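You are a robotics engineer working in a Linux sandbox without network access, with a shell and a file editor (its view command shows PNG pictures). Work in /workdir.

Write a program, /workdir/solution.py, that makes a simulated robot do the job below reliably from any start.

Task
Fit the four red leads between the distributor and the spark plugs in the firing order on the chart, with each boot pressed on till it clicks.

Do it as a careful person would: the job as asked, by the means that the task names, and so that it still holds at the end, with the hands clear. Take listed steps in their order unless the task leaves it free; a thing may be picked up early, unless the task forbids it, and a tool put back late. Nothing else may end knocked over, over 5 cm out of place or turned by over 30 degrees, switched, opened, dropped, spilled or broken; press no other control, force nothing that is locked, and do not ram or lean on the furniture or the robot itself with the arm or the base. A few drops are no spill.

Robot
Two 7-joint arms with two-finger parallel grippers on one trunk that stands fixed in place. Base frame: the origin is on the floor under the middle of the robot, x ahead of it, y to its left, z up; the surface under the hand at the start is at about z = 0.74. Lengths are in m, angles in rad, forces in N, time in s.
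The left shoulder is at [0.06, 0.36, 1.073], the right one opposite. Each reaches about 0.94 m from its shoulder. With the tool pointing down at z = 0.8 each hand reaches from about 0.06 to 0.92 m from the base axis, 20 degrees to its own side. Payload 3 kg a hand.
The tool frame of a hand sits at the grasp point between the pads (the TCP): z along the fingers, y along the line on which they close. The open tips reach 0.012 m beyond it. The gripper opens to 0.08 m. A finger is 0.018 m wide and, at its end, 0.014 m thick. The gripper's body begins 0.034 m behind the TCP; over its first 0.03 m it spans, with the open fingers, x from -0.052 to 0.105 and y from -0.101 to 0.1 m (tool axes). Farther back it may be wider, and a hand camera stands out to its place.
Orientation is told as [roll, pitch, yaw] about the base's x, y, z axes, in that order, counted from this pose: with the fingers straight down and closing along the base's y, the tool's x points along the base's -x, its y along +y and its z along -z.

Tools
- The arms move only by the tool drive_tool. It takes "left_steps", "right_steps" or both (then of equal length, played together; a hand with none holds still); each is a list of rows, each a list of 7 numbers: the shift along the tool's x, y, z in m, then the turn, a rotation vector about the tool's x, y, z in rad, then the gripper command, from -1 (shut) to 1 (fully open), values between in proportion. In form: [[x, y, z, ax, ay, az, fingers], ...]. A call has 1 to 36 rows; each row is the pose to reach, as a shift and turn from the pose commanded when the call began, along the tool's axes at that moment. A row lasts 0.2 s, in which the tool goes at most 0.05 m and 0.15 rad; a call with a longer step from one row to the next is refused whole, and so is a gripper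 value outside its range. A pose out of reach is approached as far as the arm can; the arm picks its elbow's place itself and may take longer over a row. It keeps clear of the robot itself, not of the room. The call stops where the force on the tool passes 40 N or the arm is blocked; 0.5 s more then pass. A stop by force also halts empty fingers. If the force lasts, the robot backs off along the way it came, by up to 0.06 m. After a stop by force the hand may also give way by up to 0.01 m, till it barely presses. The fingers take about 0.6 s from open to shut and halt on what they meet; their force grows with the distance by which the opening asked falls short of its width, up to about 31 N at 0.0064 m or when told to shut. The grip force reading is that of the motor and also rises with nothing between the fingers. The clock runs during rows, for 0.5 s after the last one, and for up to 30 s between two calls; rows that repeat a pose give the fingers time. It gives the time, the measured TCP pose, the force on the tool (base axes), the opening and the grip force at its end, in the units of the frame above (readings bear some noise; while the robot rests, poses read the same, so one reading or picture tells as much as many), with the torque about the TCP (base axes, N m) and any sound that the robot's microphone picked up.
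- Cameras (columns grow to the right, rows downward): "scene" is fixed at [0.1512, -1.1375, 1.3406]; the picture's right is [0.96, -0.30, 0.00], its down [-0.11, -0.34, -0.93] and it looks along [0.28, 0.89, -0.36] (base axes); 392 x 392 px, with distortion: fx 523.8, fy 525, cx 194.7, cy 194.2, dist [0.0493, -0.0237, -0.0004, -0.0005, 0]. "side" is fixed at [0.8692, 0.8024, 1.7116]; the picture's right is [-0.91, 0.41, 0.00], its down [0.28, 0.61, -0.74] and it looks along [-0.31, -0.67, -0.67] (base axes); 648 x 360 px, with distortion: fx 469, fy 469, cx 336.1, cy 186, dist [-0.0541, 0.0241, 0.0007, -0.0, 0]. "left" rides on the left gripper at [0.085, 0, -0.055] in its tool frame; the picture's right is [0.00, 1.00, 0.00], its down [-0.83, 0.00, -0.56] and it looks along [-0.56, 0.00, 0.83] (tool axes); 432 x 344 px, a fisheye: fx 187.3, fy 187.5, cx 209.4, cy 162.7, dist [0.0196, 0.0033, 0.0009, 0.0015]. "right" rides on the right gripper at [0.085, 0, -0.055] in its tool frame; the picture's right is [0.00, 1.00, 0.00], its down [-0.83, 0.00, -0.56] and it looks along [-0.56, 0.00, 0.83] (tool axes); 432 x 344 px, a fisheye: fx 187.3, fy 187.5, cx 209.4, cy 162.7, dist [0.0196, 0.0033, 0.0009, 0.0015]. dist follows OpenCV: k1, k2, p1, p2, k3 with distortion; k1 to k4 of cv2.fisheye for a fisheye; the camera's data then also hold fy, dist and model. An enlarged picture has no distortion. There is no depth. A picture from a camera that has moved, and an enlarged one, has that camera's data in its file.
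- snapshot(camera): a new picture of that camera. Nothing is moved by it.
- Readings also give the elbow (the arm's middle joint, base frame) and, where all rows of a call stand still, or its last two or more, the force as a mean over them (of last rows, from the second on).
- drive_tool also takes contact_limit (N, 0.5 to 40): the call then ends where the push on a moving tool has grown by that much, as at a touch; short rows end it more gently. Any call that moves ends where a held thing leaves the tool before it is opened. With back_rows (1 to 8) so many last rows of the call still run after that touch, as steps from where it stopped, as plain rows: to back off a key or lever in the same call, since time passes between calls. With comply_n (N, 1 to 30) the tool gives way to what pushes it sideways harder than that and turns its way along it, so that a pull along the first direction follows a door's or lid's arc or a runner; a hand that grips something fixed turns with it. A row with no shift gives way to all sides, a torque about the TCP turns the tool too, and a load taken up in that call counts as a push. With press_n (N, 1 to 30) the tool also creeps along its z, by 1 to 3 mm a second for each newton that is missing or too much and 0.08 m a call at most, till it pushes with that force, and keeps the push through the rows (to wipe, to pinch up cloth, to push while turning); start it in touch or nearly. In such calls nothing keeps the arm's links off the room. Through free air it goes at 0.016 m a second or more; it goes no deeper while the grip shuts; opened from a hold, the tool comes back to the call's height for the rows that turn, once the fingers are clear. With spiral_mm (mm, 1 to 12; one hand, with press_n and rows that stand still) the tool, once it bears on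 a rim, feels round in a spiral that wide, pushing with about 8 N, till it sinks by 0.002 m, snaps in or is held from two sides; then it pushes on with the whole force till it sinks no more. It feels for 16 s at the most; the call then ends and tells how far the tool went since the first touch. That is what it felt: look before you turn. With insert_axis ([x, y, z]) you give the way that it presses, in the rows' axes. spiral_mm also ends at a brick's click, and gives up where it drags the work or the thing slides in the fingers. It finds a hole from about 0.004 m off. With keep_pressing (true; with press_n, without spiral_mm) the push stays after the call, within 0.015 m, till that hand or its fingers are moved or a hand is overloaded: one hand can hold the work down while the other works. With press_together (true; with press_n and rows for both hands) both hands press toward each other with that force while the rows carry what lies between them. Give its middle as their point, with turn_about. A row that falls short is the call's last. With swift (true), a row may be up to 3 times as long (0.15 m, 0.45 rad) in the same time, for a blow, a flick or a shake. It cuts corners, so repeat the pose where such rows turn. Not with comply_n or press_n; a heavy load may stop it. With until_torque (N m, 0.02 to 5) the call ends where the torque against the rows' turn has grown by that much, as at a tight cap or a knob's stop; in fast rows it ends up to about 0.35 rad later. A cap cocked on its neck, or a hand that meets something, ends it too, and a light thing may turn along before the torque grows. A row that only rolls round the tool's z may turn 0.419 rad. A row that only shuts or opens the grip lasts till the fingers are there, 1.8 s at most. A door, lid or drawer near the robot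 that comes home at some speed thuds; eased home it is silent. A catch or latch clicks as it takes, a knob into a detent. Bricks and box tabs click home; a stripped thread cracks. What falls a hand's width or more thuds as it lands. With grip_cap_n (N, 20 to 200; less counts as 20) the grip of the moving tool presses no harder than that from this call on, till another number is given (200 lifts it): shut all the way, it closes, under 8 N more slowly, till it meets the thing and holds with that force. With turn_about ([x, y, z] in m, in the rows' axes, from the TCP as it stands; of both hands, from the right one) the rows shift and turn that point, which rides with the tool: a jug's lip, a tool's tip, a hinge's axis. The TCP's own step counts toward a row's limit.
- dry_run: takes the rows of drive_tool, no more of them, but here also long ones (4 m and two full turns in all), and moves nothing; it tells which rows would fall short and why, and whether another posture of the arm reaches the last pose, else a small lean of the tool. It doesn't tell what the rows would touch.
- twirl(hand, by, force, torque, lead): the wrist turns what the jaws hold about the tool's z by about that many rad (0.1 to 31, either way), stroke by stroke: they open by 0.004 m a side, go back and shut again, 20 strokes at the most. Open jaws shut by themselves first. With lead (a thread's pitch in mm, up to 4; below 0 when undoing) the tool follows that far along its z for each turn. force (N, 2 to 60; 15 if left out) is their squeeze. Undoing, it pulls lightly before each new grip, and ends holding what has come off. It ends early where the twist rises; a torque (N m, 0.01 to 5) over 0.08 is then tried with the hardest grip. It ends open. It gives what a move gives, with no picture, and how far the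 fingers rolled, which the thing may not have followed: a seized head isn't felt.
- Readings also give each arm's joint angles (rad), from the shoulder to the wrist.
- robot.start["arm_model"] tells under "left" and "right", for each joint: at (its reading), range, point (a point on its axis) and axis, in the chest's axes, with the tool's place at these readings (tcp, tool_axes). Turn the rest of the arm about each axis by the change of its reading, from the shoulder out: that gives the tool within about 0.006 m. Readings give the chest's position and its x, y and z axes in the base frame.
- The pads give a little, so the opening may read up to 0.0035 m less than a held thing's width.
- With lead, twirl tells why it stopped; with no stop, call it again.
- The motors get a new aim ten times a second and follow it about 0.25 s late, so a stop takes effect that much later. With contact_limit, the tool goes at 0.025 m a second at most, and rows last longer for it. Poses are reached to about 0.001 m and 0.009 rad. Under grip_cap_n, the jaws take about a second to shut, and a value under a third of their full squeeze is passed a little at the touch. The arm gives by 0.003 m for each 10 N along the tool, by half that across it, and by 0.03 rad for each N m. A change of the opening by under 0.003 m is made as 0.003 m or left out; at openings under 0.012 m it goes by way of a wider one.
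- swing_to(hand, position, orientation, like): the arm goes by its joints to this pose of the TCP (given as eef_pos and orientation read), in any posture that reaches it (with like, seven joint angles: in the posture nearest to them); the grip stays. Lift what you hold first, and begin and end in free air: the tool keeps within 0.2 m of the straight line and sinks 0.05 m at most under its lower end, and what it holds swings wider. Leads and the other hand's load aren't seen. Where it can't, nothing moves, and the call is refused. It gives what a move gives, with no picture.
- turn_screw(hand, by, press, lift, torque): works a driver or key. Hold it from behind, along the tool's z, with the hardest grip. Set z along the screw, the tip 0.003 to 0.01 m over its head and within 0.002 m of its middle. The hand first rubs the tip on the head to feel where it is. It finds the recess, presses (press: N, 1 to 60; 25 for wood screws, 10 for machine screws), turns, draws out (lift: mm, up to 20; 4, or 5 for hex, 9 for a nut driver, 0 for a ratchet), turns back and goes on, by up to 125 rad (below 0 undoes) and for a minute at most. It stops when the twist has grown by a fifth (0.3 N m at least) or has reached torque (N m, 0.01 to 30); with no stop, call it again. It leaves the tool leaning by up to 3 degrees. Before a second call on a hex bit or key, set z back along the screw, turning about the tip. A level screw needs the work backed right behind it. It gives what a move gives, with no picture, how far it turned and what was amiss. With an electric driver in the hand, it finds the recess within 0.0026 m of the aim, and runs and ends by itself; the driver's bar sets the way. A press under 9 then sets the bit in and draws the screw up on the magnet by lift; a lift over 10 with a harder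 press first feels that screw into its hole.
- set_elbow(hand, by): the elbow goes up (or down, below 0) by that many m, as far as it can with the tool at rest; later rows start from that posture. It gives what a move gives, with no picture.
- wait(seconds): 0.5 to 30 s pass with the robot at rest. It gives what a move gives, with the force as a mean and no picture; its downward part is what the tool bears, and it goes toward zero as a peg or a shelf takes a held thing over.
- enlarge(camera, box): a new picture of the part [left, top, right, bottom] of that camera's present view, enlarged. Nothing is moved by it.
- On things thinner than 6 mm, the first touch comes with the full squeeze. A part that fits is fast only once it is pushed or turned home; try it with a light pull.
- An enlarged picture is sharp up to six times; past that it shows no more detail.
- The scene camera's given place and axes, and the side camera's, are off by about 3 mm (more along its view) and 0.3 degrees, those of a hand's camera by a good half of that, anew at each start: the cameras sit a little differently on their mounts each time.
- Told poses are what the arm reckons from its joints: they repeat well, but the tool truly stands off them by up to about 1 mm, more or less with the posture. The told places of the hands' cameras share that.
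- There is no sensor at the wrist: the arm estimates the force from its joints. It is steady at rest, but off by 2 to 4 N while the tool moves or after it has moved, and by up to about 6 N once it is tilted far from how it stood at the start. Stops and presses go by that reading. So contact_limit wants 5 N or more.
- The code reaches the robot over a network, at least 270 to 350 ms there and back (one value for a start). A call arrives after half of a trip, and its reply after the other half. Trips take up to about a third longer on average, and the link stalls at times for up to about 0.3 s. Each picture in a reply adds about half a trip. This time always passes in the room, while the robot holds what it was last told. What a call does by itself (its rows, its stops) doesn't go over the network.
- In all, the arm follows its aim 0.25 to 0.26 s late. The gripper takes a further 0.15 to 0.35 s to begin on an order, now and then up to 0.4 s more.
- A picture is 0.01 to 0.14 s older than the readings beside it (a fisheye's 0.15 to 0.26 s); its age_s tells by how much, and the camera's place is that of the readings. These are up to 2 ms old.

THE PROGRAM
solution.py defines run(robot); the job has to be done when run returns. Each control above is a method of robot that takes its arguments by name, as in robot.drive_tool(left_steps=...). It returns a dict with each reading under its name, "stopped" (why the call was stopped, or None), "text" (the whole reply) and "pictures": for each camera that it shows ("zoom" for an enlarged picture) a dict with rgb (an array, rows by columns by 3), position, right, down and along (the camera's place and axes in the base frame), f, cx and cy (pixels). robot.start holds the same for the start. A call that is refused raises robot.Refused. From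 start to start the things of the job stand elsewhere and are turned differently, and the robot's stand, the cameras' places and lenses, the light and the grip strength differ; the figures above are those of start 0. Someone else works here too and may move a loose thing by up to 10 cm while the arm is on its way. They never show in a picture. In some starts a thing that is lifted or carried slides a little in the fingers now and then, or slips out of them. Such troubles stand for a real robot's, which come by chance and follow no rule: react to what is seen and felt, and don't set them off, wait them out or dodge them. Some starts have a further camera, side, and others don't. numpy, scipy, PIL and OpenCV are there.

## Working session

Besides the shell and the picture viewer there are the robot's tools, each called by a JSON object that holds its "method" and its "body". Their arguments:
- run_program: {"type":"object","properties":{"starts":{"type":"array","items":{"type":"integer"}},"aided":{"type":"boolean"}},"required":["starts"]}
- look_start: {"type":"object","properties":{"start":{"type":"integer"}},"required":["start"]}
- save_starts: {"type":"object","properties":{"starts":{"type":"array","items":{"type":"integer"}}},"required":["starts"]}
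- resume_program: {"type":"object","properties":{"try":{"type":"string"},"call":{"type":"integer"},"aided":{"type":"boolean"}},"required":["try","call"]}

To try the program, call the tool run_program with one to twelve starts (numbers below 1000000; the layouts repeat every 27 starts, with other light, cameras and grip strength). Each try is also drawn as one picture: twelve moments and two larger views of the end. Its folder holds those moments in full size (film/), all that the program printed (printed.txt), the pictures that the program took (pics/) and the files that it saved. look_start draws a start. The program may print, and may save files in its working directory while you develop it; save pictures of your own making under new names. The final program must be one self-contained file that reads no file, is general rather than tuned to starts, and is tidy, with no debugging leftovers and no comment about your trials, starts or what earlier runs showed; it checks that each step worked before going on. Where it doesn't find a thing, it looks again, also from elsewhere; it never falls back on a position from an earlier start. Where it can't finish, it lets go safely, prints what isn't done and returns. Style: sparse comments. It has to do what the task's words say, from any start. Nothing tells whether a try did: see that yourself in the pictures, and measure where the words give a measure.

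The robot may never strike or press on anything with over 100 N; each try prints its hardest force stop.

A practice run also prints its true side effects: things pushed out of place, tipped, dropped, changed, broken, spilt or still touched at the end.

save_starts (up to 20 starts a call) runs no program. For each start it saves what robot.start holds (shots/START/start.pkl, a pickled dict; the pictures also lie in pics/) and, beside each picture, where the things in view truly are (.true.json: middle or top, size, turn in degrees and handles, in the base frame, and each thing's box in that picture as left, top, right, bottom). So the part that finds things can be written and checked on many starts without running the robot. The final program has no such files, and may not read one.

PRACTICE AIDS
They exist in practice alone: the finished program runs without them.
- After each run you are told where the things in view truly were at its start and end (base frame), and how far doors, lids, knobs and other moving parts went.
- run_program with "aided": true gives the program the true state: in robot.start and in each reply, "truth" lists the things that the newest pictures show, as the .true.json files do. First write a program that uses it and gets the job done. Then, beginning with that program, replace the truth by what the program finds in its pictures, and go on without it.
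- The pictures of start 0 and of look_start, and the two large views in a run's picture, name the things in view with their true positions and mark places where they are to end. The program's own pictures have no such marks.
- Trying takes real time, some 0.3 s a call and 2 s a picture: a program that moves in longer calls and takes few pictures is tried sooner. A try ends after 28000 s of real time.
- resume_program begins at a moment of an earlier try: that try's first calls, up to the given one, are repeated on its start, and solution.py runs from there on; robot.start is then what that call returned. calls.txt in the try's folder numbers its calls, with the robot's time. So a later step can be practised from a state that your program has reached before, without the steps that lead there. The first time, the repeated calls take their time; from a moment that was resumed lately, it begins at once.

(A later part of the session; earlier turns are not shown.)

```bash
cd /workdir && ls . src dev runs | head -100 && wc -l src/*.py && cat src/a_base.py
```

```text
.:
__pycache__
dev
pics
runs
shots
solution.py
src
start0

dev:
L.py
build.sh
c1.py
c2.py
c3.py
cal.pkl
e1.py
e2.py
e3.py
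e4.py
e5.py
e6.py
e7.py
ed.py
geo.py
h1.py
heads.pkl
hook.py
k1.py
k2.py
k3.py
kin.py
lib0.py
m1.png
mont.py
n.sh
old
show.py
t1.py
t10.py
t11.py
t12.py
t13.py
t14.py
t15.py
t2.py
t3.py
t4.py
t5.py
t6.py
t7.py
t8.py
t9.py
v1.py
v2.py
v3.py
v4.py
v5.py
v6.py
v7.py
x1.py
x2.py
x3.py
x4.py
x5.py
x6.py
x7.py

runs:
003_start0
004_start0
005_start0
006_start0
007_start0
008_start0
009_start0
010_start0
011_start0
012_start0
012_start19
012_start2
012_start7
013_start0
013_start1
013_start12
013_start13
013_start16
013_start19
013_start2
013_start20
013_start21
013_start3
013_start6
013_start7
014_start0
014_start1
014_start2
014_start3
015_start0
  310 src/a_base.py
  128 src/b_head.py
  226 src/c_leads.py
  176 src/d_site.py
   83 src/e_stance.py
  131 src/m_rig.py
  419 src/r_job.py
 1473 total
"""Fits four ignition leads between the distributor and the spark plugs.

Each lead is lifted from the bench by one end. The hands then catch its hanging
boots in turn till both hold one well, and press them on one after the other.
"""
from collections import namedtuple
from contextlib import suppress
from copy import copy
from functools import cached_property
from itertools import product

import cv2
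import numpy as np
from scipy.ndimage import map_coordinates, maximum_filter
from scipy.optimize import least_squares, linear_sum_assignment
from scipy.spatial import cKDTree
from scipy.spatial.transform import Rotation

X, Y, Z = np.eye(3)
BENCH = 0.74
CLEAR_Z = 1.10

# Shapes of the parts; heights count from the bench.
HEAD_HALF = np.array([0.05, 0.18])
HEAD_TOP = 0.048
TOWERS = [(-0.022, 0.022), (-0.022, -0.022), (0.022, 0.022), (0.022, -0.022)]
PLUGS = [(0.0, 0.150), (0.0, 0.085), (0.0, -0.085), (0.0, -0.150)]
TIPS = np.array([(*xy, 0.152) for xy in TOWERS] + [(*xy, 0.090) for xy in PLUGS])
BRASS_DROP = 0.0022
SEAT_DEPTH = 0.020
BOOT_RADIUS, BOOT_LENGTH = 0.009, 0.048
CABLE_RADIUS, CABLE_LENGTH = 0.0035, 0.30


class Trouble(Exception):
    """A step did not work out."""


def norm(v):
    return np.linalg.norm(v, axis=-1)


def unit(v):
    v = np.asarray(v, float)
    return v / (norm(v)[..., None] + 1e-12)


def turn(axis, angle):
    return Rotation.from_rotvec(np.asarray(axis, float) * angle).as_matrix()


def heading(yaw):
    return np.array([np.cos(yaw), np.sin(yaw), 0.0])


def across(v, axis):
    return v - axis * np.sum(v * axis, axis=-1, keepdims=True)


def angle_between(a, b):
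    return np.arccos(np.clip(np.sum(unit(a) * unit(b), axis=-1), -1, 1))


def ramp(value, low, high):
    return np.clip((value - low) / (high - low), 0, 1)


def grid(*axes):
    return np.stack(np.meshgrid(*axes, indexing="ij"), -1)


def line(a, b, step):
    return np.linspace(a, b, int(np.ceil(norm(np.subtract(b, a)) / step)) + 1)


class Pose(namedtuple("Pose", "p R")):
    def out(self, points):
        return np.asarray(points) @ self.R.T + self.p

    def into(self, points):
        return (np.asarray(points) - self.p) @ self.R

    def shifted(self, by):
        return Pose(self.p + by, self.R)

    def at_height(self, z):
        return self.shifted((z - self.p[2]) * Z)

    def backed(self, by):
        return self.shifted(-by * self.R[:, 2])

    def toward(self, other, share):
        spin = Rotation.from_matrix(self.R.T @ other.R).as_rotvec()
        return Pose(self.p + share * (other.p - self.p), self.R @ turn(spin, share))

    def turn_to(self, other):
        return Rotation.from_matrix(self.R.T @ other.R).magnitude()


def standing(x, y, yaw):
    return Pose(np.array([x, y, BENCH]), turn(Z, yaw))


def grip_frame(axis, forward, slant):
    """Tool axes for a boot whose mouth points along axis, with the camera on the mouth's side."""
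    forward = unit(across(forward, axis))
    z = np.sin(slant) * axis + np.cos(slant) * forward
    x = np.cos(slant) * axis - np.sin(slant) * forward
    return np.column_stack([x, np.cross(z, x), z])


def aimed(yaw, dip):
    """Tool axes with the fingers pointing along yaw and dipping by that angle."""
    return grip_frame(-Z, heading(yaw), dip)


def hand_boxes(gap):
    """The hand as boxes in tool axes: fingers first, then body, camera and wrist."""
    half = gap / 2
    fingers = [((-0.009, half, -0.012), (0.009, half + 0.014, 0.012)),
               ((-0.010, half + 0.004, -0.019), (0.010, half + 0.020, -0.012)),
               ((-0.010, half + 0.010, -0.035), (0.010, half + 0.026, -0.019))]
    mirrored = [((a[0], -b[1], a[2]), (b[0], -a[1], b[2])) for a, b in fingers]
    return np.array(fingers + mirrored + [
        ((-0.020, -0.102, -0.060), (0.020, 0.102, -0.035)),
        ((-0.030, -0.102, -0.110), (0.030, 0.102, -0.060)),
        ((-0.053, -0.017, -0.081), (-0.020, 0.017, -0.046)),
        ((0.078, -0.013, -0.082), (0.110, 0.013, -0.050)),
        ((0.030, -0.007, -0.101), (0.080, 0.007, -0.068)),
        ((-0.045, -0.055, -0.200), (0.045, 0.055, -0.110)),
        ((-0.055, -0.060, -0.360), (0.055, 0.060, -0.200))])


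class Boot(namedtuple("Boot", "neck axis")):
    """neck: where the cable enters; axis: from there toward the mouth."""

    def at(self, along):
        return self.neck + np.multiply.outer(along, self.axis)

    @property
    def mouth(self):
        return self.at(BOOT_LENGTH)

    @property
    def middle(self):
        return self.at(BOOT_LENGTH / 2)

    def out_of(self, pose):
        return Boot(pose.out(self.neck), pose.R @ self.axis)

    def into(self, pose):
        return Boot(pose.into(self.neck), self.axis @ pose.R)


class View:
    """A picture with its camera's geometry and colour maps."""

    def __init__(self, picture, gains=1.0):
        self.rgb = (picture["rgb"] * gains).astype(np.float32)
        self.size = np.array(self.rgb.shape[1::-1])
        self.position = np.array(picture["position"], float)
        self.axes = np.array([picture["right"], picture["down"], picture["along"]], float)
        self.focal = np.array([picture["f"], picture.get("fy", picture["f"])], float)
        self.centre = np.array([picture["cx"], picture["cy"]], float)
        self.model, self.dist = picture.get("model"), picture.get("dist")
        self.hidden = np.zeros(self.rgb.shape[:2], np.uint8)
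        if self.model == "fisheye":
            pixels = grid(*map(np.arange, self.size)).transpose(1, 0, 2)
            self.hidden[norm(pixels - self.centre) > 1.1 * self.focal[0]] = 1

    def hide_hand(self, pose, gap, within):
        """Leaves out the pixels covered by those parts of this hand that lie within that range."""
        for low, high in hand_boxes(gap) + [[-0.002], [0.002]]:
            cuts = line(low, high, 0.04)[:, 1]
            for span in zip(cuts, cuts[1:]):
                corners = pose.out(grid([low[0], high[0]], span, [low[2], high[2]]).reshape(-1, 3))
                sights = corners - self.position
                if (sights @ self.axes[2]).min() > 0.02 and norm(sights).min() < within:
                    pixels = np.clip(self.project(corners), -5000, 5000).astype(np.int32)
                    cv2.fillConvexPoly(self.hidden, cv2.convexHull(pixels), 1)

    def corrected(self, error):
        """The same view, with the camera shifted and turned in its own axes."""
        view = copy(self)
        view.position, view.axes = self.position + error[:3] @ self.axes, turn(error[3:], 1) @ self.axes
        return view

    def seen_from(self, pose):
        """The same view, placed in that pose's axes."""
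        view = copy(self)
        view.position, view.axes = pose.into(self.position), self.axes @ pose.R
        return view

    def project(self, points):
        x, y, z = np.moveaxis((np.asarray(points) - self.position) @ self.axes.T, -1, 0)
        if self.model == "fisheye":
            r = np.hypot(x, y) + 1e-12
            t = np.arctan2(r, z)
            scale = t * np.polyval([*self.dist[::-1], 1], t * t) / r
        else:
            scale = 1 / np.maximum(z, 1e-6)
            if self.model:
                r2 = np.minimum((x * x + y * y) * scale ** 2, 1)
                scale = scale * (1 + r2 * (self.dist[0] + r2 * self.dist[1]))
        return np.stack([x * scale, y * scale], -1) * self.focal + self.centre

    def ray(self, pixel):
        flat = (pixel - self.centre) / self.focal
        if self.model == "fisheye":
            angle = spread = norm(flat) + 1e-9
            for _ in range(4):
                angle = spread / np.polyval([*self.dist[::-1], 1], angle ** 2)
            flat = flat * np.tan(angle) / spread
        return unit(np.append(flat, 1) @ self.axes)

    def scale(self, point):
        return self.focal[0] / norm(point - self.position)

    def sample(self, image, points):
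        """The map's values at these points, NaN where the view doesn't show them."""
        pixels = np.moveaxis(self.project(points), -1, 0)[::-1]
        hidden = map_coordinates(self.hidden, pixels, order=0, cval=1)
        return np.where(hidden, np.nan, map_coordinates(image, pixels, order=1))

    @cached_property
    def smooth(self):
        return cv2.GaussianBlur(self.rgb, (0, 0), 0.7).transpose(2, 0, 1)

    @cached_property
    def grey(self):
        return self.smooth.mean(0)

    @cached_property
    def light(self):
        return np.log(self.grey + 12)

    @cached_property
    def red(self):
        r, g, b = self.smooth
        return ramp((r - np.maximum(g, b)) / (r + 15), 0.15, 0.45)

    @cached_property
    def off_red(self):
        """Pixels from the nearest red."""
        return cv2.distanceTransform((self.red < 0.6).astype(np.uint8), cv2.DIST_L2, 3)

    @cached_property
    def black(self):
        level = np.median(self.light[self.hidden == 0])
        tint = np.ptp(self.smooth, axis=0) / (self.smooth.max(0) + 25)
        return ramp(max(level, 4.4) - self.light, 0.05, 0.35) * ramp(tint, 0.3, 0.15)

    @cached_property
    def blue(self):
        r, g, b = self.smooth
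        return ramp((b - (r + g) / 2) / (b + 15), 0.04, 0.14)

    @cached_property
    def brass_spots(self):
        r, g, b = self.smooth
        brass = (np.minimum(r, 2 * g - 0.5 * r) - b) / (r + 25) > 0.3
        brass = cv2.morphologyEx(brass.astype(np.uint8), cv2.MORPH_CLOSE, np.ones((3, 3), np.uint8))
        _, labels, stats, _ = cv2.connectedComponentsWithStats(brass)
        spots = [(-1e4, -1e4)]
        for label in np.flatnonzero((stats[:, 4] > 4) & (stats[:, 4] < 5000)):
            hull = cv2.moments(cv2.convexHull(cv2.findNonZero((labels == label).astype(np.uint8))))
            if hull["m00"] > 0:
                spots.append((hull["m10"] / hull["m00"], hull["m01"] / hull["m00"]))
        return cKDTree(spots)


def white_balance(picture):
    """Channel gains that take a camera's colour cast off the green bench."""
    view = View(picture)
    spots = grid(np.arange(0.3, 0.8, 0.01), np.arange(-0.45, 0.3, 0.01), [BENCH]).reshape(-1, 3)
    colours = np.array([view.sample(channel, spots) for channel in view.smooth]).T
    colours = colours[colours.min(1) > 25]
    if len(colours) < 200:
        return np.ones(3)
    chroma = colours / colours[:, 1:2]
    greyness = chroma.sum(1)
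    green = np.median(chroma[greyness < np.median(greyness)], axis=0)
    return np.clip(np.array([0.90, 1.0, 0.87]) / green, 0.75, 1.3)


def mean_over(views, colour, points, unseen=0.0):
    """A colour map at these points, averaged over the views that show them."""
    values = np.array([view.sample(getattr(view, colour), points) for view in views])
    count = np.isfinite(values).sum(0)
    return np.where(count > 0, np.nansum(values, 0) / np.maximum(count, 1), unseen)


def search_pose(score, centre, spans, rounds):
    """Narrowing grid search over x, y and yaw; score takes many poses at once."""
    centre, spans = np.array(centre, float), np.array(spans, float)
    steps = grid(*[np.linspace(-1, 1, 7)] * 3).reshape(-1, 3)
    for _ in range(rounds):
        poses = centre + steps * spans
        scores = score(poses)
        centre, spans = poses[scores.argmax()], spans * 0.45
    return centre, scores.max()


def place(poses, points):
    x, y, yaw = poses.T[:, :, None]
    px, py, pz = np.asarray(points).T
    c, s = np.cos(yaw), np.sin(yaw)
    return np.stack([x + c * px - s * py, y + s * px + c * py, BENCH + pz + 0 * x], -1)
```

```bash
cd /workdir && cat src/c_leads.py src/d_site.py
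```

```text
def sphere(count):
    k = np.arange(count) + 0.5
    z, around = 1 - 2 * k / count, k * np.pi * (3 - np.sqrt(5))
    return np.stack([np.sqrt(1 - z * z) * np.cos(around), np.sqrt(1 - z * z) * np.sin(around), z], -1)


def seen_mean(values, unseen):
    return np.where(np.isfinite(values), values, unseen).mean(-1)


def boot_likeness(views, necks, axes):
    """From 0 to 1: how far a black boot with a red tail shows at each pose."""
    necks, axes = necks[:, None], axes[:, None]
    body = necks + axes * np.linspace(0.014, 0.042, 5)[:, None]
    tail = necks - axes * np.array([0.004, 0.009, 0.014])[:, None]
    total = weight = 0
    for view in views:
        sight = unit(necks - view.position)
        side, ahead = unit(np.cross(axes, sight)), unit(across(axes, sight))
        inner = np.hstack([body, body + 0.005 * side, body - 0.005 * side, necks + 0.005 * axes])
        beyond = necks + BOOT_LENGTH * axes + ahead * (0.005 + 0.009 * np.abs(axes @ sight.mT))
        outer = np.hstack([body + 0.014 * side, body - 0.014 * side, beyond, beyond, beyond])
        black = view.sample(view.black, inner)
        red = view.sample(view.red, tail)
        red = red * (1 - np.nan_to_num(np.minimum(*(view.sample(view.red, tail + shift * side)
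                                                    for shift in (-0.008, 0.008)))))
        rise = view.sample(view.light, outer) - seen_mean(view.sample(view.light, inner), 4)[:, None]
        seen = np.isfinite(black).mean(1) * np.isfinite(red).mean(1)
        total = total + seen * (seen_mean(black, 0.7) ** 2 * seen_mean(red, 0.7)
                                * (0.4 + 0.6 * seen_mean(ramp(rise, 0.1, 0.45), 0.5)))
        weight = weight + seen
    return total / np.maximum(weight, 2)


def optimise(score, spread, rounds, count=300):
    """Breeds the best rows of parameters from zero on; score also takes the round's number."""
    random = np.random.default_rng(0)
    rows = random.normal(size=(2 * count, len(spread)))
    for number, jitter in enumerate(np.geomspace(0.4, 0.05, rounds)):
        best = rows[np.argsort(-score(rows * spread, number))[:count // 10]]
        one, two, three = best[random.integers(len(best), size=(3, count))]
        noise = random.normal(size=one.shape) * random.uniform(0, jitter, (count, 1))
        rows = np.vstack([best, one + 0.5 * (two - three) + noise])
    return best[0] * spread


def varied(boot, changes):
    """Necks and axes of the boot, shifted by three parameters and leant by three."""
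    axes = unit(boot.axis + across(changes[..., 3:6], boot.axis))
    return boot.middle + changes[..., :3] - axes * BOOT_LENGTH / 2, axes


def neck_spots(view):
    """Pixels where a red cable runs into something black."""
    size = max(3, int(view.focal[0] / 50) | 1)
    red = cv2.blur(view.red, (size, size))
    black = cv2.erode(view.black, np.ones((size - 1, size - 1), np.uint8))
    meeting = cv2.blur(red * cv2.dilate(black, np.ones((3 * size, 3 * size), np.uint8)), (size, size))
    meeting *= cv2.blur(view.black, (2 * size + 1, 2 * size + 1))
    peaks = (meeting == maximum_filter(meeting, 2 * size + 1)) & (meeting > 0.02) & (view.hidden == 0)
    return np.argwhere(peaks)[np.argsort(-meeting[peaks])[:60], ::-1]


def find_boots(views, inside, tries=30):
    """Boots that several views agree on, best first, among the places that inside() admits."""
    seeds = []
    for view in views:
        others = [other for other in views if norm(other.position - view.position) > 0.03]
        for pixel in neck_spots(view):
            points = view.position + np.outer(np.arange(0.08, 0.8, 0.003), view.ray(pixel))
            points = points[inside(points)]
            if len(points):
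                near = np.array([other.sample(other.off_red, points) / other.scale(points) for other in others])
                near = seen_mean(np.exp(-(near.T / 0.005) ** 2), 0.5)
                peaks = (near == maximum_filter(near, 3)) & (near > 0.55)
                seeds += list(points[peaks])
    seeds = np.reshape(seeds, (-1, 3))
    seeds = seeds[np.unique(np.round(seeds / 0.005), axis=0, return_index=True)[1]]
    if not len(seeds):
        return []
    axes = sphere(150)
    middles = seeds[:, None] + 0.025 * axes
    rough = (mean_over(views, "black", middles) + mean_over(views, "black", middles + 0.014 * axes)
             + mean_over(views, "red", seeds[:, None] - 0.01 * axes))
    seed, axis = np.unravel_index(np.argsort(-rough, axis=None)[:6000], rough.shape)
    necks, axes = seeds[seed], axes[axis]
    scores = boot_likeness(views, necks, axes)
    found = []
    for _ in range(tries):
        best = scores.argmax()
        if scores[best] < 0.15:
            break
        boot = Boot(necks[best], axes[best])
        scores[(norm(necks - boot.neck) < 0.012) & (axes @ boot.axis > 0.8)] = 0
        boot, match = search_boot(views, boot, [0.004] * 3 + [0.15] * 3, 150)
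        found.append((match * boot_likeness(views, boot.neck[None], boot.axis[None])[0] ** 0.5, boot))
    boots = []
    for score, boot in sorted(found, key=lambda pair: -pair[0]):
        if score > 0.4 and not any(overlap(views, boot, other) for _, other in boots):
            boots.append((score, boot))
    return [(score, settled(views, boot)) for score, boot in boots if inside(boot.neck)]


def settled(views, boot):
    """The boot fitted exactly, lying flat on the bench if the pictures allow it."""
    boot, match = fit_boot(views, boot, [0.003] * 3 + [0.08] * 3)
    rest = BENCH + BOOT_RADIUS
    if abs(boot.middle[2] - rest) > 0.025 or abs(boot.axis[2]) > 0.5:
        return boot
    eye = np.mean([view.position for view in views], axis=0)
    sights = boot.at(np.array([0, BOOT_LENGTH])) - eye
    neck, mouth = eye + sights * (rest - eye[2]) / sights[:, 2:]
    flat, flat_match = fit_boot(views, Boot(neck, unit(mouth - neck)), [0.003, 0.003, 0.0002, 0.08, 0.08, 0.005])
    return flat if flat_match > match - 0.06 else boot


def overlap(views, boot, other):
    """Whether two boots are one and the same in half of the views."""
    same = [norm(view.project(other.at(np.linspace(0, BOOT_LENGTH, 9))) - view.project(boot.middle)).min()
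            < BOOT_RADIUS * view.scale(other.middle) for view in views]
    return np.mean(same) >= 0.5


SIDE_STATIONS = np.array([0.003, 0.006, 0.009, *np.linspace(0.015, 0.0455, 9)])
RIM_ARC, JOINT_ARC = np.linspace(-0.9, 0.9, 9), np.linspace(-0.6, 0.6, 7)
IS_JOINT = np.repeat([False, True], [2 * len(SIDE_STATIONS) + len(RIM_ARC), len(JOINT_ARC)])


def outline(eye, necks, axes, swell=0.0):
    """Points on the sides, rim and cable joint of boots as seen from eye, and their outward directions."""
    necks, axes = necks[..., None, :], axes[..., None, :]
    along, rim_arc, joint_arc = SIDE_STATIONS[:, None], RIM_ARC[:, None], JOINT_ARC[:, None]
    radius = np.where(along < 0.012, 0.0043 + 0.29 * along, BOOT_RADIUS + swell)
    centres, mouths = necks + along * axes, necks + BOOT_LENGTH * axes
    sight = unit(mouths - eye)
    side, near = unit(np.cross(axes, sight)), unit(across(-sight, axes))
    away = np.sum(sight * axes, -1, keepdims=True)
    points = [centres + radius * side, centres - radius * side,
              mouths + 0.0084 * (np.sin(rim_arc) * side + np.sign(away) * np.cos(rim_arc) * near),
              necks + 0.0039 * (np.sin(joint_arc) * side + np.cos(joint_arc) * near)]
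    outward = [side + 0 * along, -side + 0 * along,
               unit(np.cos(rim_arc) * unit(across(axes, sight)) + np.abs(away) * np.sin(rim_arc) * side),
               -unit(across(axes, unit(necks - eye))) + 0 * joint_arc]
    return np.concatenate(points, -2), np.concatenate(outward, -2)


def edge_match(views, necks, axes, reach):
    """From 0 to 1: how much of each boot's outline lies within reach of a fitting edge."""
    total = weight = 0
    for view in views:
        points, outward = outline(view.position, necks, axes)
        step = outward * max(reach, 1.3 / view.scale(necks.mean(0)))
        inner, deep, outer = points - step, points - step - 0.002 * outward, points + step
        shade = np.maximum(view.sample(view.light, inner), view.sample(view.light, deep) - 0.1)
        edge = ramp(view.sample(view.light, outer) - shade, 0.0, 0.25) * (1 - view.sample(view.red, deep))
        edge[:, IS_JOINT] = view.sample(view.red, outer[:, IS_JOINT]) - view.sample(view.red, inner[:, IS_JOINT])
        total, weight = total + np.nansum(edge, 1), weight + np.isfinite(edge).sum(1)
    return total / np.maximum(weight, 0.6 * len(IS_JOINT) * min(len(views), 2))


def search_boot(views, boot, spread, count=400):
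    """The boot's pose, sought widely about the given one, and how well its outline matches."""
    reaches = np.geomspace(0.003, 0.0005, 10)

    def score(rows, number):
        return edge_match(views, *varied(boot, rows), reaches[number]) - 0.002 * norm(rows / spread) ** 2

    found = varied(boot, optimise(score, spread, len(reaches), count)[None])
    return Boot(*(part[0] for part in found)), edge_match(views, *found, reaches[-1])[0]


def fit_boot(views, boot, spread):
    """As search_boot, and then drawn exactly onto the edges."""
    rough, match = search_boot(views, boot, spread)
    spread = np.array([*spread, 0.0001])
    start = np.array([*(rough.middle - boot.middle), *(rough.axis / (rough.axis @ boot.axis) - boot.axis), 0])
    edges = []
    for view in views:
        points, outward = outline(view.position, *rough)
        pixel = 1 / view.scale(rough.middle)
        offsets = np.linspace(-1, 1, 21) * max(0.001, 2 * pixel)
        probes = points[:, None] + outward[:, None] * offsets[:, None]
        inner, outer = (probes + shift * pixel * outward[:, None] for shift in (-1, 1))
        dark, redder = view.sample(view.grey, inner), view.smooth[0] - view.smooth[1]
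        rise = (view.sample(view.grey, outer) - dark) / (dark.min(1, keepdims=True) + 30)
        rise[IS_JOINT] = (view.sample(redder, outer[IS_JOINT]) - view.sample(redder, inner[IS_JOINT])) / 40
        rise = np.nan_to_num(rise) * np.isfinite(rise).all(1, keepdims=True)
        peak = np.maximum(rise - 0.6 * rise.max(1, keepdims=True), 0)
        found = points + outward * ((peak @ offsets) / (peak.sum(1) + 1e-9))[:, None]
        edges.append((view.position, found, outward * ramp(rise.max(1), 0.05, 0.2)[:, None] / max(pixel, 0.0002)))

    def residuals(scaled):
        change = scaled * spread
        miss = np.concatenate([np.sum((outline(eye, *varied(boot, change), change[6])[0] - found) * normal, 1)
                               for eye, found, normal in edges])
        return np.append(np.sign(miss) * np.sqrt(np.log1p((miss / 0.7) ** 2)), scaled)

    return Boot(*varied(boot, least_squares(residuals, start / spread, max_nfev=25).x * spread)), match


def trace_cable(views, boot):
    """The cable's course from this boot on, a point for each centimetre, and how red it is there."""
    bends = sphere(700)
    bends = np.vstack([Z, bends[bends[:, 2] > 0.87]])
    bend_cost = 2.5 * np.arccos(bends[:, 2]) ** 2

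    def redness(points):
        near = [np.exp(-(view.sample(view.off_red, points) / view.scale(points) / 0.003) ** 2)
                * (0.7 + 0.3 * view.sample(view.red, points)) for view in views]
        count = np.isfinite(near).sum(0)
        return (np.nansum(near, 0) + 0.15) / (count + 0.5)

    paths, ways, scores = boot.neck[None, None], -boot.axis[None], np.zeros(1)
    for _ in range(round(CABLE_LENGTH / 0.01)):
        first = unit(np.cross(ways, [0.31, 0.17, 0.93]))
        steps = bends @ np.stack([first, np.cross(ways, first), ways], 1)
        ends = paths[:, -1:] + 0.01 * steps
        totals = (scores[:, None] + redness(ends) - bend_cost).ravel()
        order = np.argsort(-totals)[:2000]
        cells = np.round(ends.reshape(-1, 3)[order] / 0.003)
        order = order[np.sort(np.unique(cells, axis=0, return_index=True)[1])][:120]
        paths = np.hstack([paths[order // len(bends)], ends.reshape(-1, 1, 3)[order]])
        ways, scores = steps.reshape(-1, 3)[order], totals[order]
    return paths[0], redness(paths[0])


def balls(points, radius):
    points = np.reshape(points, (-1, 3))
    return np.column_stack([points, np.full(len(points), radius)])


def boot_balls(boot):
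    return np.vstack([balls(boot.at(np.linspace(0.018, 0.042, 5)), BOOT_RADIUS),
                      balls(boot.at(np.array([0.003, 0.009])), 0.006)])


def hand_balls(pose, gap):
    spots = [grid(*(line([a], [b], 0.02)[:, 0] for a, b in zip(*box))).reshape(-1, 3) for box in hand_boxes(gap)]
    return balls(pose.out(np.vstack(spots)), 0.003)


def room(poses, gap, obstacles):
    """The least distance from the hand at these poses to the obstacles, up to 5 cm."""
    boxes = hand_boxes(gap)
    middle, half = boxes.mean(1), (boxes[:, 1] - boxes[:, 0]) / 2
    least = 0.05
    for pose in poses:
        local = pose.into(obstacles[:, :3])
        near = (np.abs(local - [0.03, 0, -0.17]) < [0.12, 0.14, 0.23]).all(1)
        beyond = np.abs(local[near, None] - middle) - half
        distance = norm(np.maximum(beyond, 0)) + np.minimum(beyond.max(-1), 0)
        least = (distance - obstacles[near, 3:]).min(initial=least)
    return least


def over_bench(pose, gap):
    boxes = hand_boxes(gap)
    return pose.p[2] + (boxes * pose.R[2]).min(1).sum(1).min() - BENCH


def swept(poses, step=0.02):
    steps = [poses[0]]
    for a, b in zip(poses, poses[1:]):
        count = int(np.ceil(max(norm(b.p - a.p) / step, a.turn_to(b) / 0.2, 0.1)))
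        steps += [a.toward(b, k / count) for k in range(1, count + 1)]
    return steps


def arch(one, other):
    """The expected course of a cable between two upright boots."""
    t = np.linspace(0, 1, 41)[:, None]
    for rise in np.arange(0.05, 0.3, 0.005):
        points = ((1 - t) ** 3 * one + 3 * t * (1 - t) ** 2 * (one + rise * Z)
                  + 3 * t * t * (1 - t) * (other + rise * Z) + t ** 3 * other)
        if norm(np.diff(points, axis=0)).sum() > CABLE_LENGTH:
            break
    return points


class Site:
    """What is known of the bench: the head, the chart and the leads fitted so far."""

    def __init__(self, head, chart, wiring):
        self.head, self.chart, self.wiring = head, chart, wiring
        self.tips = head.out(TIPS)
        self.seated = set()
        self.cables = {}
        self.failures = []

    def seat(self, terminal):
        return Boot(self.tips[terminal] + (BOOT_LENGTH - SEAT_DEPTH) * Z, -Z)

    def spot(self, ahead, left, z):
        return np.array([self.head.p[0] + ahead, self.head.p[1] + left, z])

    def dislike(self, pose):
        """A cost for trying again what has failed from about this pose."""
        return sum(1.5 for failed in self.failures if norm(failed.p - pose.p) < 0.02 and failed.turn_to(pose) < 0.3)

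    @cached_property
    def engine(self):
        hx, hy = HEAD_HALF
        xs, ys = line([-hx], [hx], 0.008)[:, 0], line([-hy], [hy], 0.008)[:, 0]
        ring = np.array([heading(a) for a in np.arange(0, 6.28, 0.2)])
        parts = [balls(grid(xs * 0.88, ys * 0.97, [HEAD_TOP - 0.002]), 0.002),
                 balls(grid([-hx, hx], ys, [0.02, 0.03, 0.04]), 0.001),
                 balls(grid(xs, [-hy, hy], [0.02, 0.03, 0.04]), 0.001),
                 balls(grid([-0.064, 0.064], ys * 1.15, [0.004]), 0.004),
                 balls(grid(xs * 1.28, [-0.206, 0.206], [0.004]), 0.004),
                 balls(grid([-0.038, 0.038], 0.057 * np.arange(-3, 4), [0.051]), 0.007)]
        parts += [balls(ring * radius + z * Z, 0.005) for radius, z in
                  [(0.041, 0.075), (0.041, 0.088), (0.04, 0.101), (0.04, 0.116), (0.025, 0.118)]]
        parts += [balls(tip - np.outer([0.004, 0.012, 0.02], Z), 0.005) for tip in TIPS]
        parts += [balls(tip - 0.03 * Z, 0.011) for tip in TIPS]
        # The bench farther to the sides is not looked at, so it counts as occupied.
        parts.append(balls(grid(np.arange(-0.3, 0.5, 0.02), [-0.43, 0.43], np.arange(0.01, 0.28, 0.02)), 0.01))
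        parts = np.vstack(parts)
        return np.column_stack([self.head.out(parts[:, :3]), parts[:, 3]])

    def hard(self, but=None):
        sheet = on_chart(grid(np.arange(-0.21, 0.211, 0.015), np.arange(0, 0.301, 0.015)))
        prop = grid([0.15, 0.19], [-0.21, 0.21], np.arange(0, 0.2, 0.02))
        parts = [self.engine, balls(self.chart.out(sheet), 0.008), balls(self.chart.out(prop), 0.008)]
        return np.vstack(parts + [boot_balls(self.seat(t)) for t in self.seated if t != but])

    def soft(self):
        return balls(np.vstack([np.zeros((0, 3)), *self.cables.values()]), CABLE_RADIUS)

    def is_open(self, points):
        """Whether a loose boot could be at these points."""
        local = self.head.into(points)
        x, y, z = np.moveaxis(np.abs(local), -1, 0)
        solid = (((x < HEAD_HALF[0]) & (y < HEAD_HALF[1]) & (z < HEAD_TOP))
                 | ((np.hypot(x, y) < 0.05) & (z < 0.155)))
        x, y, z = np.moveaxis(self.chart.into(points), -1, 0)
        solid |= (np.abs(y) < 0.21) & (z < 0.27) & (x > z / np.tan(CHART_LEAN) - 0.005)
        for terminal in self.seated:
            solid |= norm(points - self.seat(terminal).neck) < 0.018
        return ~solid & (np.abs(local[..., :2]) < [0.35, 0.5]).all(-1) & (local[..., 2] > -0.06)


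SLANT = np.radians(37)
HOLD = 0.022
PAD_MIDDLE = 0.002

Lead = namedtuple("Lead", "boot cable score")
Grasp = namedtuple("Grasp", "cost pose gap lead held spent")


def tightness(distance, wanted):
    return max(0.0, 1 - distance / wanted)


def grasp_on(point, axis, forward, slant):
    R = grip_frame(axis, forward, slant)
    return Pose(point - PAD_MIDDLE * R[:, 2], R)


def pick_options(site, lead, others):
    """Ways to take this lead from above by its boot, or by the cable near it, with their cost."""
    own = cKDTree(np.vstack([lead.cable, lead.boot.at(np.linspace(0, BOOT_LENGTH, 6))]))
    loose = np.vstack([balls(np.zeros((0, 3)), 0)] + [
        part for other in others for part in (boot_balls(other.boot), balls(other.cable, CABLE_RADIUS))])
    loose = loose[own.query(loose[:, :3])[0] > 0.007]
    hard = site.hard()
    hard = hard[norm(hard[:, :2] - lead.boot.neck[:2]) < 0.4]
    places = [(along, lead.boot.at(along), lead.boot.axis) for along in (HOLD, 0.034)]
    places += [(-0.01 * k, lead.cable[k], unit(lead.cable[k - 2] - lead.cable[k + 2])) for k in range(3, 16, 2)
               if abs(lead.cable[k, 2] - BENCH - CABLE_RADIUS) < 0.007]
    options = []
    for along, point, axis in places:
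        on_boot = along > 0
        slants = np.radians([37, 18, 0, -12, -24] if on_boot else [0, -15])
        rolls = np.radians([0, -7, 7] if on_boot else [0])
        if not on_boot:
            point, axis = np.append(point[:2], BENCH + CABLE_RADIUS), unit(across(axis, Z))
        for slant, roll, skew in product(slants, rolls, np.radians([0, -13, 13, -26, 26, -38, 38])):
            gap = ((0.032 if on_boot else 0.022) + 0.018 * abs(np.sin(skew))) / np.cos(skew)
            way = turn(Z, skew) @ axis
            pose = grasp_on(point, way, turn(way, roll) @ -Z, slant)
            least = max(0.001 - over_bench(pose, gap), 0)
            for lift in {least, max(least, 0.005 * on_boot)}:
                raised = pose.shifted(lift * Z)
                firm = room([raised], gap, hard) if lift < 0.0085 else -1
                if firm < 0:
                    continue
                cost = (3 * tightness(firm, 0.012) + 4 * tightness(room([raised], gap, loose), 0.004)
                        + 2 * abs(roll) + 3 * skew ** 2 + 40 * lift + 1.5 * abs(axis[2])
                        + 1.5 * max(0.0, abs(axis[0]) - 0.5) + 0.3 * (along > HOLD)
                        + (0 if slant == SLANT and along == HOLD else 0.7 + 0.5 * abs(slant))
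                        + (0 if on_boot else 1.5 - 15 * along) + site.dislike(raised))
                held = Boot(point - max(along, 0) * way, way).into(raised)
                options.append(Grasp(cost + 2 * tightness(lead.score, 0.8), raised, gap, lead, held, max(-along, 0)))
    ranked = []
    for option in sorted(options, key=lambda option: option.cost)[:12]:
        path = swept([option.pose.shifted(0.01 * Z), option.pose.shifted(0.3 * Z)], 0.025)
        if room(path, option.gap, hard) > 0.002:
            brush = tightness(room(path, option.gap, site.soft()), 0.01)
            ranked.append(option._replace(cost=option.cost + 2 * brush))
    return ranked
```

```bash
cd /workdir && cat src/e_stance.py src/m_rig.py
```

```text
CARRY_Z = 1.12
SHOW_Z = 1.31
READY = SEAT_DEPTH + 0.016
RELEASE_GAP = 0.027
GOOD_AXIS = np.array([np.cos(SLANT), 0, np.sin(SLANT)])
GOOD_GRIP = Boot(PAD_MIDDLE * Z - HOLD * GOOD_AXIS, GOOD_AXIS)

Stance = namedtuple("Stance", "cost terminal yaw")
Approach = namedtuple("Approach", "top behind ready home")
Showing = namedtuple("Showing", "holder boot eyes catcher")


def grip_fault(held):
    """How far from good a grip is, given the boot in tool axes; over 1 it can't be pressed on."""
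    pad = PAD_MIDDLE * Z - held.neck
    return max(angle_between(held.axis, GOOD_AXIS) / 0.35, abs(pad @ held.axis - HOLD) / 0.013,
               norm(across(pad, held.axis)) / 0.008)


def holding(held, boot, yaw):
    """The hand's pose that stands the boot it holds upright there, facing along yaw."""
    R = grip_frame(-Z, heading(yaw), 0) @ grip_frame(held.axis, Z, 0).T
    return Pose(boot.mouth - R @ held.mouth, R)


def approach(held, seat, yaw):
    """Hand poses on the way to a seat: overhead, behind it, just over the tip, and home."""
    home = holding(held, seat, yaw)
    behind = home.shifted((READY + 0.027) * Z - 0.05 * heading(yaw))
    return Approach(behind.at_height(CARRY_Z), behind, home.shifted(READY * Z), home)


def showing(held, spent, middle, toward, holder_yaw, catcher_yaw):
    """How one hand lets a lead hang toward the other, with spent metres of its cable behind the grip."""
    neck = np.append(middle[:2], SHOW_Z) - (0.1 - 0.25 * spent) * toward
    lean = turn(np.cross(Z, toward), np.radians(45 + 560 * spent))
    upright = holding(held, Boot(np.zeros(3), -Z), holder_yaw)
    boot = Boot(neck + (0.187 - 0.65 * spent) * toward - (0.175 - 0.3 * spent) * Z, unit(0.28 * toward - Z))
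    forward = heading(catcher_yaw)
    aside = np.cross(Z, forward)
    eyes = [Pose(boot.middle - 0.08 * forward + offset * aside + 0.12 * Z, aimed(catcher_yaw, np.radians(66)))
            for offset in np.array([-0.06, 0.06]) + 0.06 * (aside @ toward)]
    return Showing(Pose(neck + lean @ upright.p, lean @ upright.R), boot, eyes,
                   grasp_on(boot.at(HOLD), boot.axis, forward, SLANT))


def stances(site, arm, terminal, held):
    """The directions from which this hand has room to serve the terminal."""
    hard, soft = site.hard(but=terminal), site.soft()
    hard = hard[norm(hard[:, :2] - site.tips[terminal, :2]) < 0.42]
    options = []
    for swing in np.radians(np.arange(-130, 101, 5)):
        yaw = arm.inward - arm.side * swing
        poses = approach(held, site.seat(terminal), yaw)
        if room(poses[2:], RELEASE_GAP, hard) > -0.001:
            path = swept(poses)
            cost = (4 * tightness(room(path, RELEASE_GAP, hard), 0.008) ** 2 + 0.12 * swing ** 2
                    + 0.5 * tightness(room(path, RELEASE_GAP, soft), 0.01) + site.dislike(poses.home))
            options.append(Stance(cost, terminal, yaw))
    return options


def plan_stances(site, held, ends, shortfall):
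    """A stance for each arm that it can reach and that leaves the hands room beside each other."""
    first, second = ends
    pairs = product(*(stances(site, arm, ends[arm], held[arm]) for arm in ends))
    best, unreachable = (np.inf, None), set()
    for one, two in sorted(pairs, key=lambda pair: pair[0].cost + pair[1].cost):
        cost = one.cost + two.cost
        if cost < best[0] and not unreachable & {one, two}:
            moving = approach(held[first], site.seat(one.terminal), one.yaw)
            waiting = approach(held[second], site.seat(two.terminal), two.yaw)
            apart = min(room(moving, RELEASE_GAP, hand_balls(waiting.behind, 0.018)),
                        room(moving[:1], RELEASE_GAP, hand_balls(waiting.top, 0.018)))
            cost += 3 * tightness(apart, 0.05)
            if cost < best[0]:
                plan = {first: one, second: two}
                short = shortfall({first: moving, second: waiting})
                unreachable |= {plan[arm] for arm in short}
                best = min(best, (cost + 5 * len(short), plan), key=lambda option: option[0])
    if best[1] is None:
        raise Trouble("the hands have no way to these terminals")
    return best[1]
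UPRIGHT_TOOL = np.diag([-1.0, 1.0, -1.0])


class Arm:
    """One arm's last readings and what its hand holds."""

    def __init__(self, start, name, side):
        self.name, self.side = name, side
        self.inward = -side * np.pi / 2
        self.rest_posture = None
        self.opening = 0.08
        self.boot, self.spent = None, 0.0
        self.way_out = []
        self.read(start)

    def read(self, reply):
        tilt = Rotation.from_euler("xyz", reply[f"{self.name}_orientation"]).as_matrix()
        self.pose = Pose(np.array(reply[f"{self.name}_eef_pos"]), tilt @ UPRIGHT_TOOL)
        self.joints = np.array(reply[f"{self.name}_joint angles"])
        self.gap = reply[f"{self.name}_finger_gap"]
        self.force = np.array(reply[f"{self.name}_force"])
        if self.gap < 0.003:
            self.boot = None

    def rows(self, track):
        fingers = float(np.clip(self.opening / 0.04 - 1, -1, 1))
        return [[*self.pose.into(pose.p).tolist(),
                 *Rotation.from_matrix(self.pose.R.T @ pose.R).as_rotvec().tolist(), fingers] for pose in track]


def in_step(paths, step, spin):
    """The arms' paths cut into equally many short steps."""
    tracks = {arm: [arm.pose] for arm in paths}
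    for leg in range(max(map(len, paths.values()))):
        ends = {arm: (tracks[arm][-1], path[min(leg, len(path) - 1)]) for arm, path in paths.items()}
        count = int(np.ceil(max(max(norm(b.p - a.p) / step, a.turn_to(b) / spin, 0.1) for a, b in ends.values())))
        for arm, (a, b) in ends.items():
            tracks[arm] += [a.toward(b, k / count) for k in range(1, count + 1)]
    return {arm: track[1:] for arm, track in tracks.items()}


class Rig:
    """The robot's controls, in base-frame poses."""

    def __init__(self, robot):
        self.robot = robot
        self.arms = self.left, self.right = Arm(robot.start, "left", 1), Arm(robot.start, "right", -1)
        pictures = {arm: robot.start["pictures"][arm.name] for arm in self.arms}
        self.gains = {arm: white_balance(picture) for arm, picture in pictures.items()}
        self.lenses = {arm: View(picture).seen_from(arm.pose) for arm, picture in pictures.items()}
        self.mounts = dict.fromkeys(self.arms, np.zeros(6))

    def read(self, reply):
        for arm in self.arms:
            arm.read(reply)
        return reply

    def other(self, arm):
        return self.left if arm is self.right else self.right

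    def send(self, tracks, **options):
        steps = {f"{arm.name}_steps": arm.rows(track) for arm, track in tracks.items()}
        try:
            return self.read(self.robot.drive_tool(**steps, **options))
        except self.robot.Refused as refusal:
            raise Trouble(f"a move was refused: {refusal}") from None

    def move(self, paths, step=0.04, **options):
        """Straight lines through each arm's poses; True if all arrived."""
        tracks = {arm: track + track[-1:] for arm, track in in_step(paths, step, 0.11).items()}
        for first in range(0, max(map(len, tracks.values())), 24):
            part = {arm: track[first:first + 24] for arm, track in tracks.items()}
            if self.send(part, **options)["stopped"]:
                return False
            if any(norm(arm.pose.p - track[-1].p) > 0.008 or arm.pose.turn_to(track[-1]) > 0.035
                   for arm, track in part.items()):
                return False
        return True

    def shortfall(self, paths):
        """The arms that could not follow these paths from their present posture."""
        for step in (0.03, 0.06, 0.12, 0.25, 1):
            tracks = in_step(paths, step, 3 * step)
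            if max(map(len, tracks.values())) <= 36:
                break
        try:
            text = self.robot.dry_run(**{f"{arm.name}_steps": arm.rows(track) for arm, track in tracks.items()})["text"]
        except self.robot.Refused:
            note("dry refused") #D
            return set(paths)
        if "short" in text: note("dry", __import__("re").sub(r"would fall short: row [\d, ]*|\(1 is at the shoulder\)", "", text)[:150].replace("\n", " | ")) #D
        return {arm for arm in paths if f"{arm.name} hand would fall short" in text}

    def set_opening(self, arm, opening):
        arm.opening = opening
        self.send({arm: [arm.pose] * 3})

    def set_elbow(self, arm, by):
        with suppress(self.robot.Refused):
            self.read(self.robot.set_elbow(hand=arm.name, by=by))

    def relax(self, arm):
        """Gives a parked arm the posture that it had when it first parked."""
        if arm.rest_posture is None:
            arm.rest_posture = arm.joints
        if norm(arm.joints - arm.rest_posture) > 0.4:
            with suppress(self.robot.Refused):
                self.read(self.robot.swing_to(
                    hand=arm.name, position=arm.pose.p.tolist(), like=arm.rest_posture.tolist(),
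                    orientation=Rotation.from_matrix(arm.pose.R @ UPRIGHT_TOOL).as_euler("xyz").tolist()))
            note("relaxed", arm.name, norm(arm.joints - arm.rest_posture)) #D

    def look(self, arm, points=None, margin=0.0):
        """A new picture from this hand, enlarged to take in the points with that margin in metres."""
        if points is None:
            picture, within = self.robot.snapshot(camera=arm.name)["pictures"][arm.name], np.inf
        else:
            lens, points = self.lenses[arm], arm.pose.into(np.reshape(points, (-1, 3)))
            pixels = lens.project(points)
            low, high = pixels.min(0), pixels.max(0)
            half = min((high - low).max() / 2 + margin * lens.scale(points.mean(0)), lens.size.min() / 2 - 1)
            centre = np.clip((low + high) / 2, half, lens.size - half)
            box = np.round([*(centre - half), *(centre + half)]).astype(int).tolist()
            picture = self.robot.enlarge(camera=arm.name, box=box)["pictures"]["zoom"]
            within = norm(points - lens.position).max() - 0.025
        view = View(picture, self.gains[arm]).corrected(self.mounts[arm])
        for hand in self.arms:
            view.hide_hand(hand.pose, hand.gap, within)
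        return view
```

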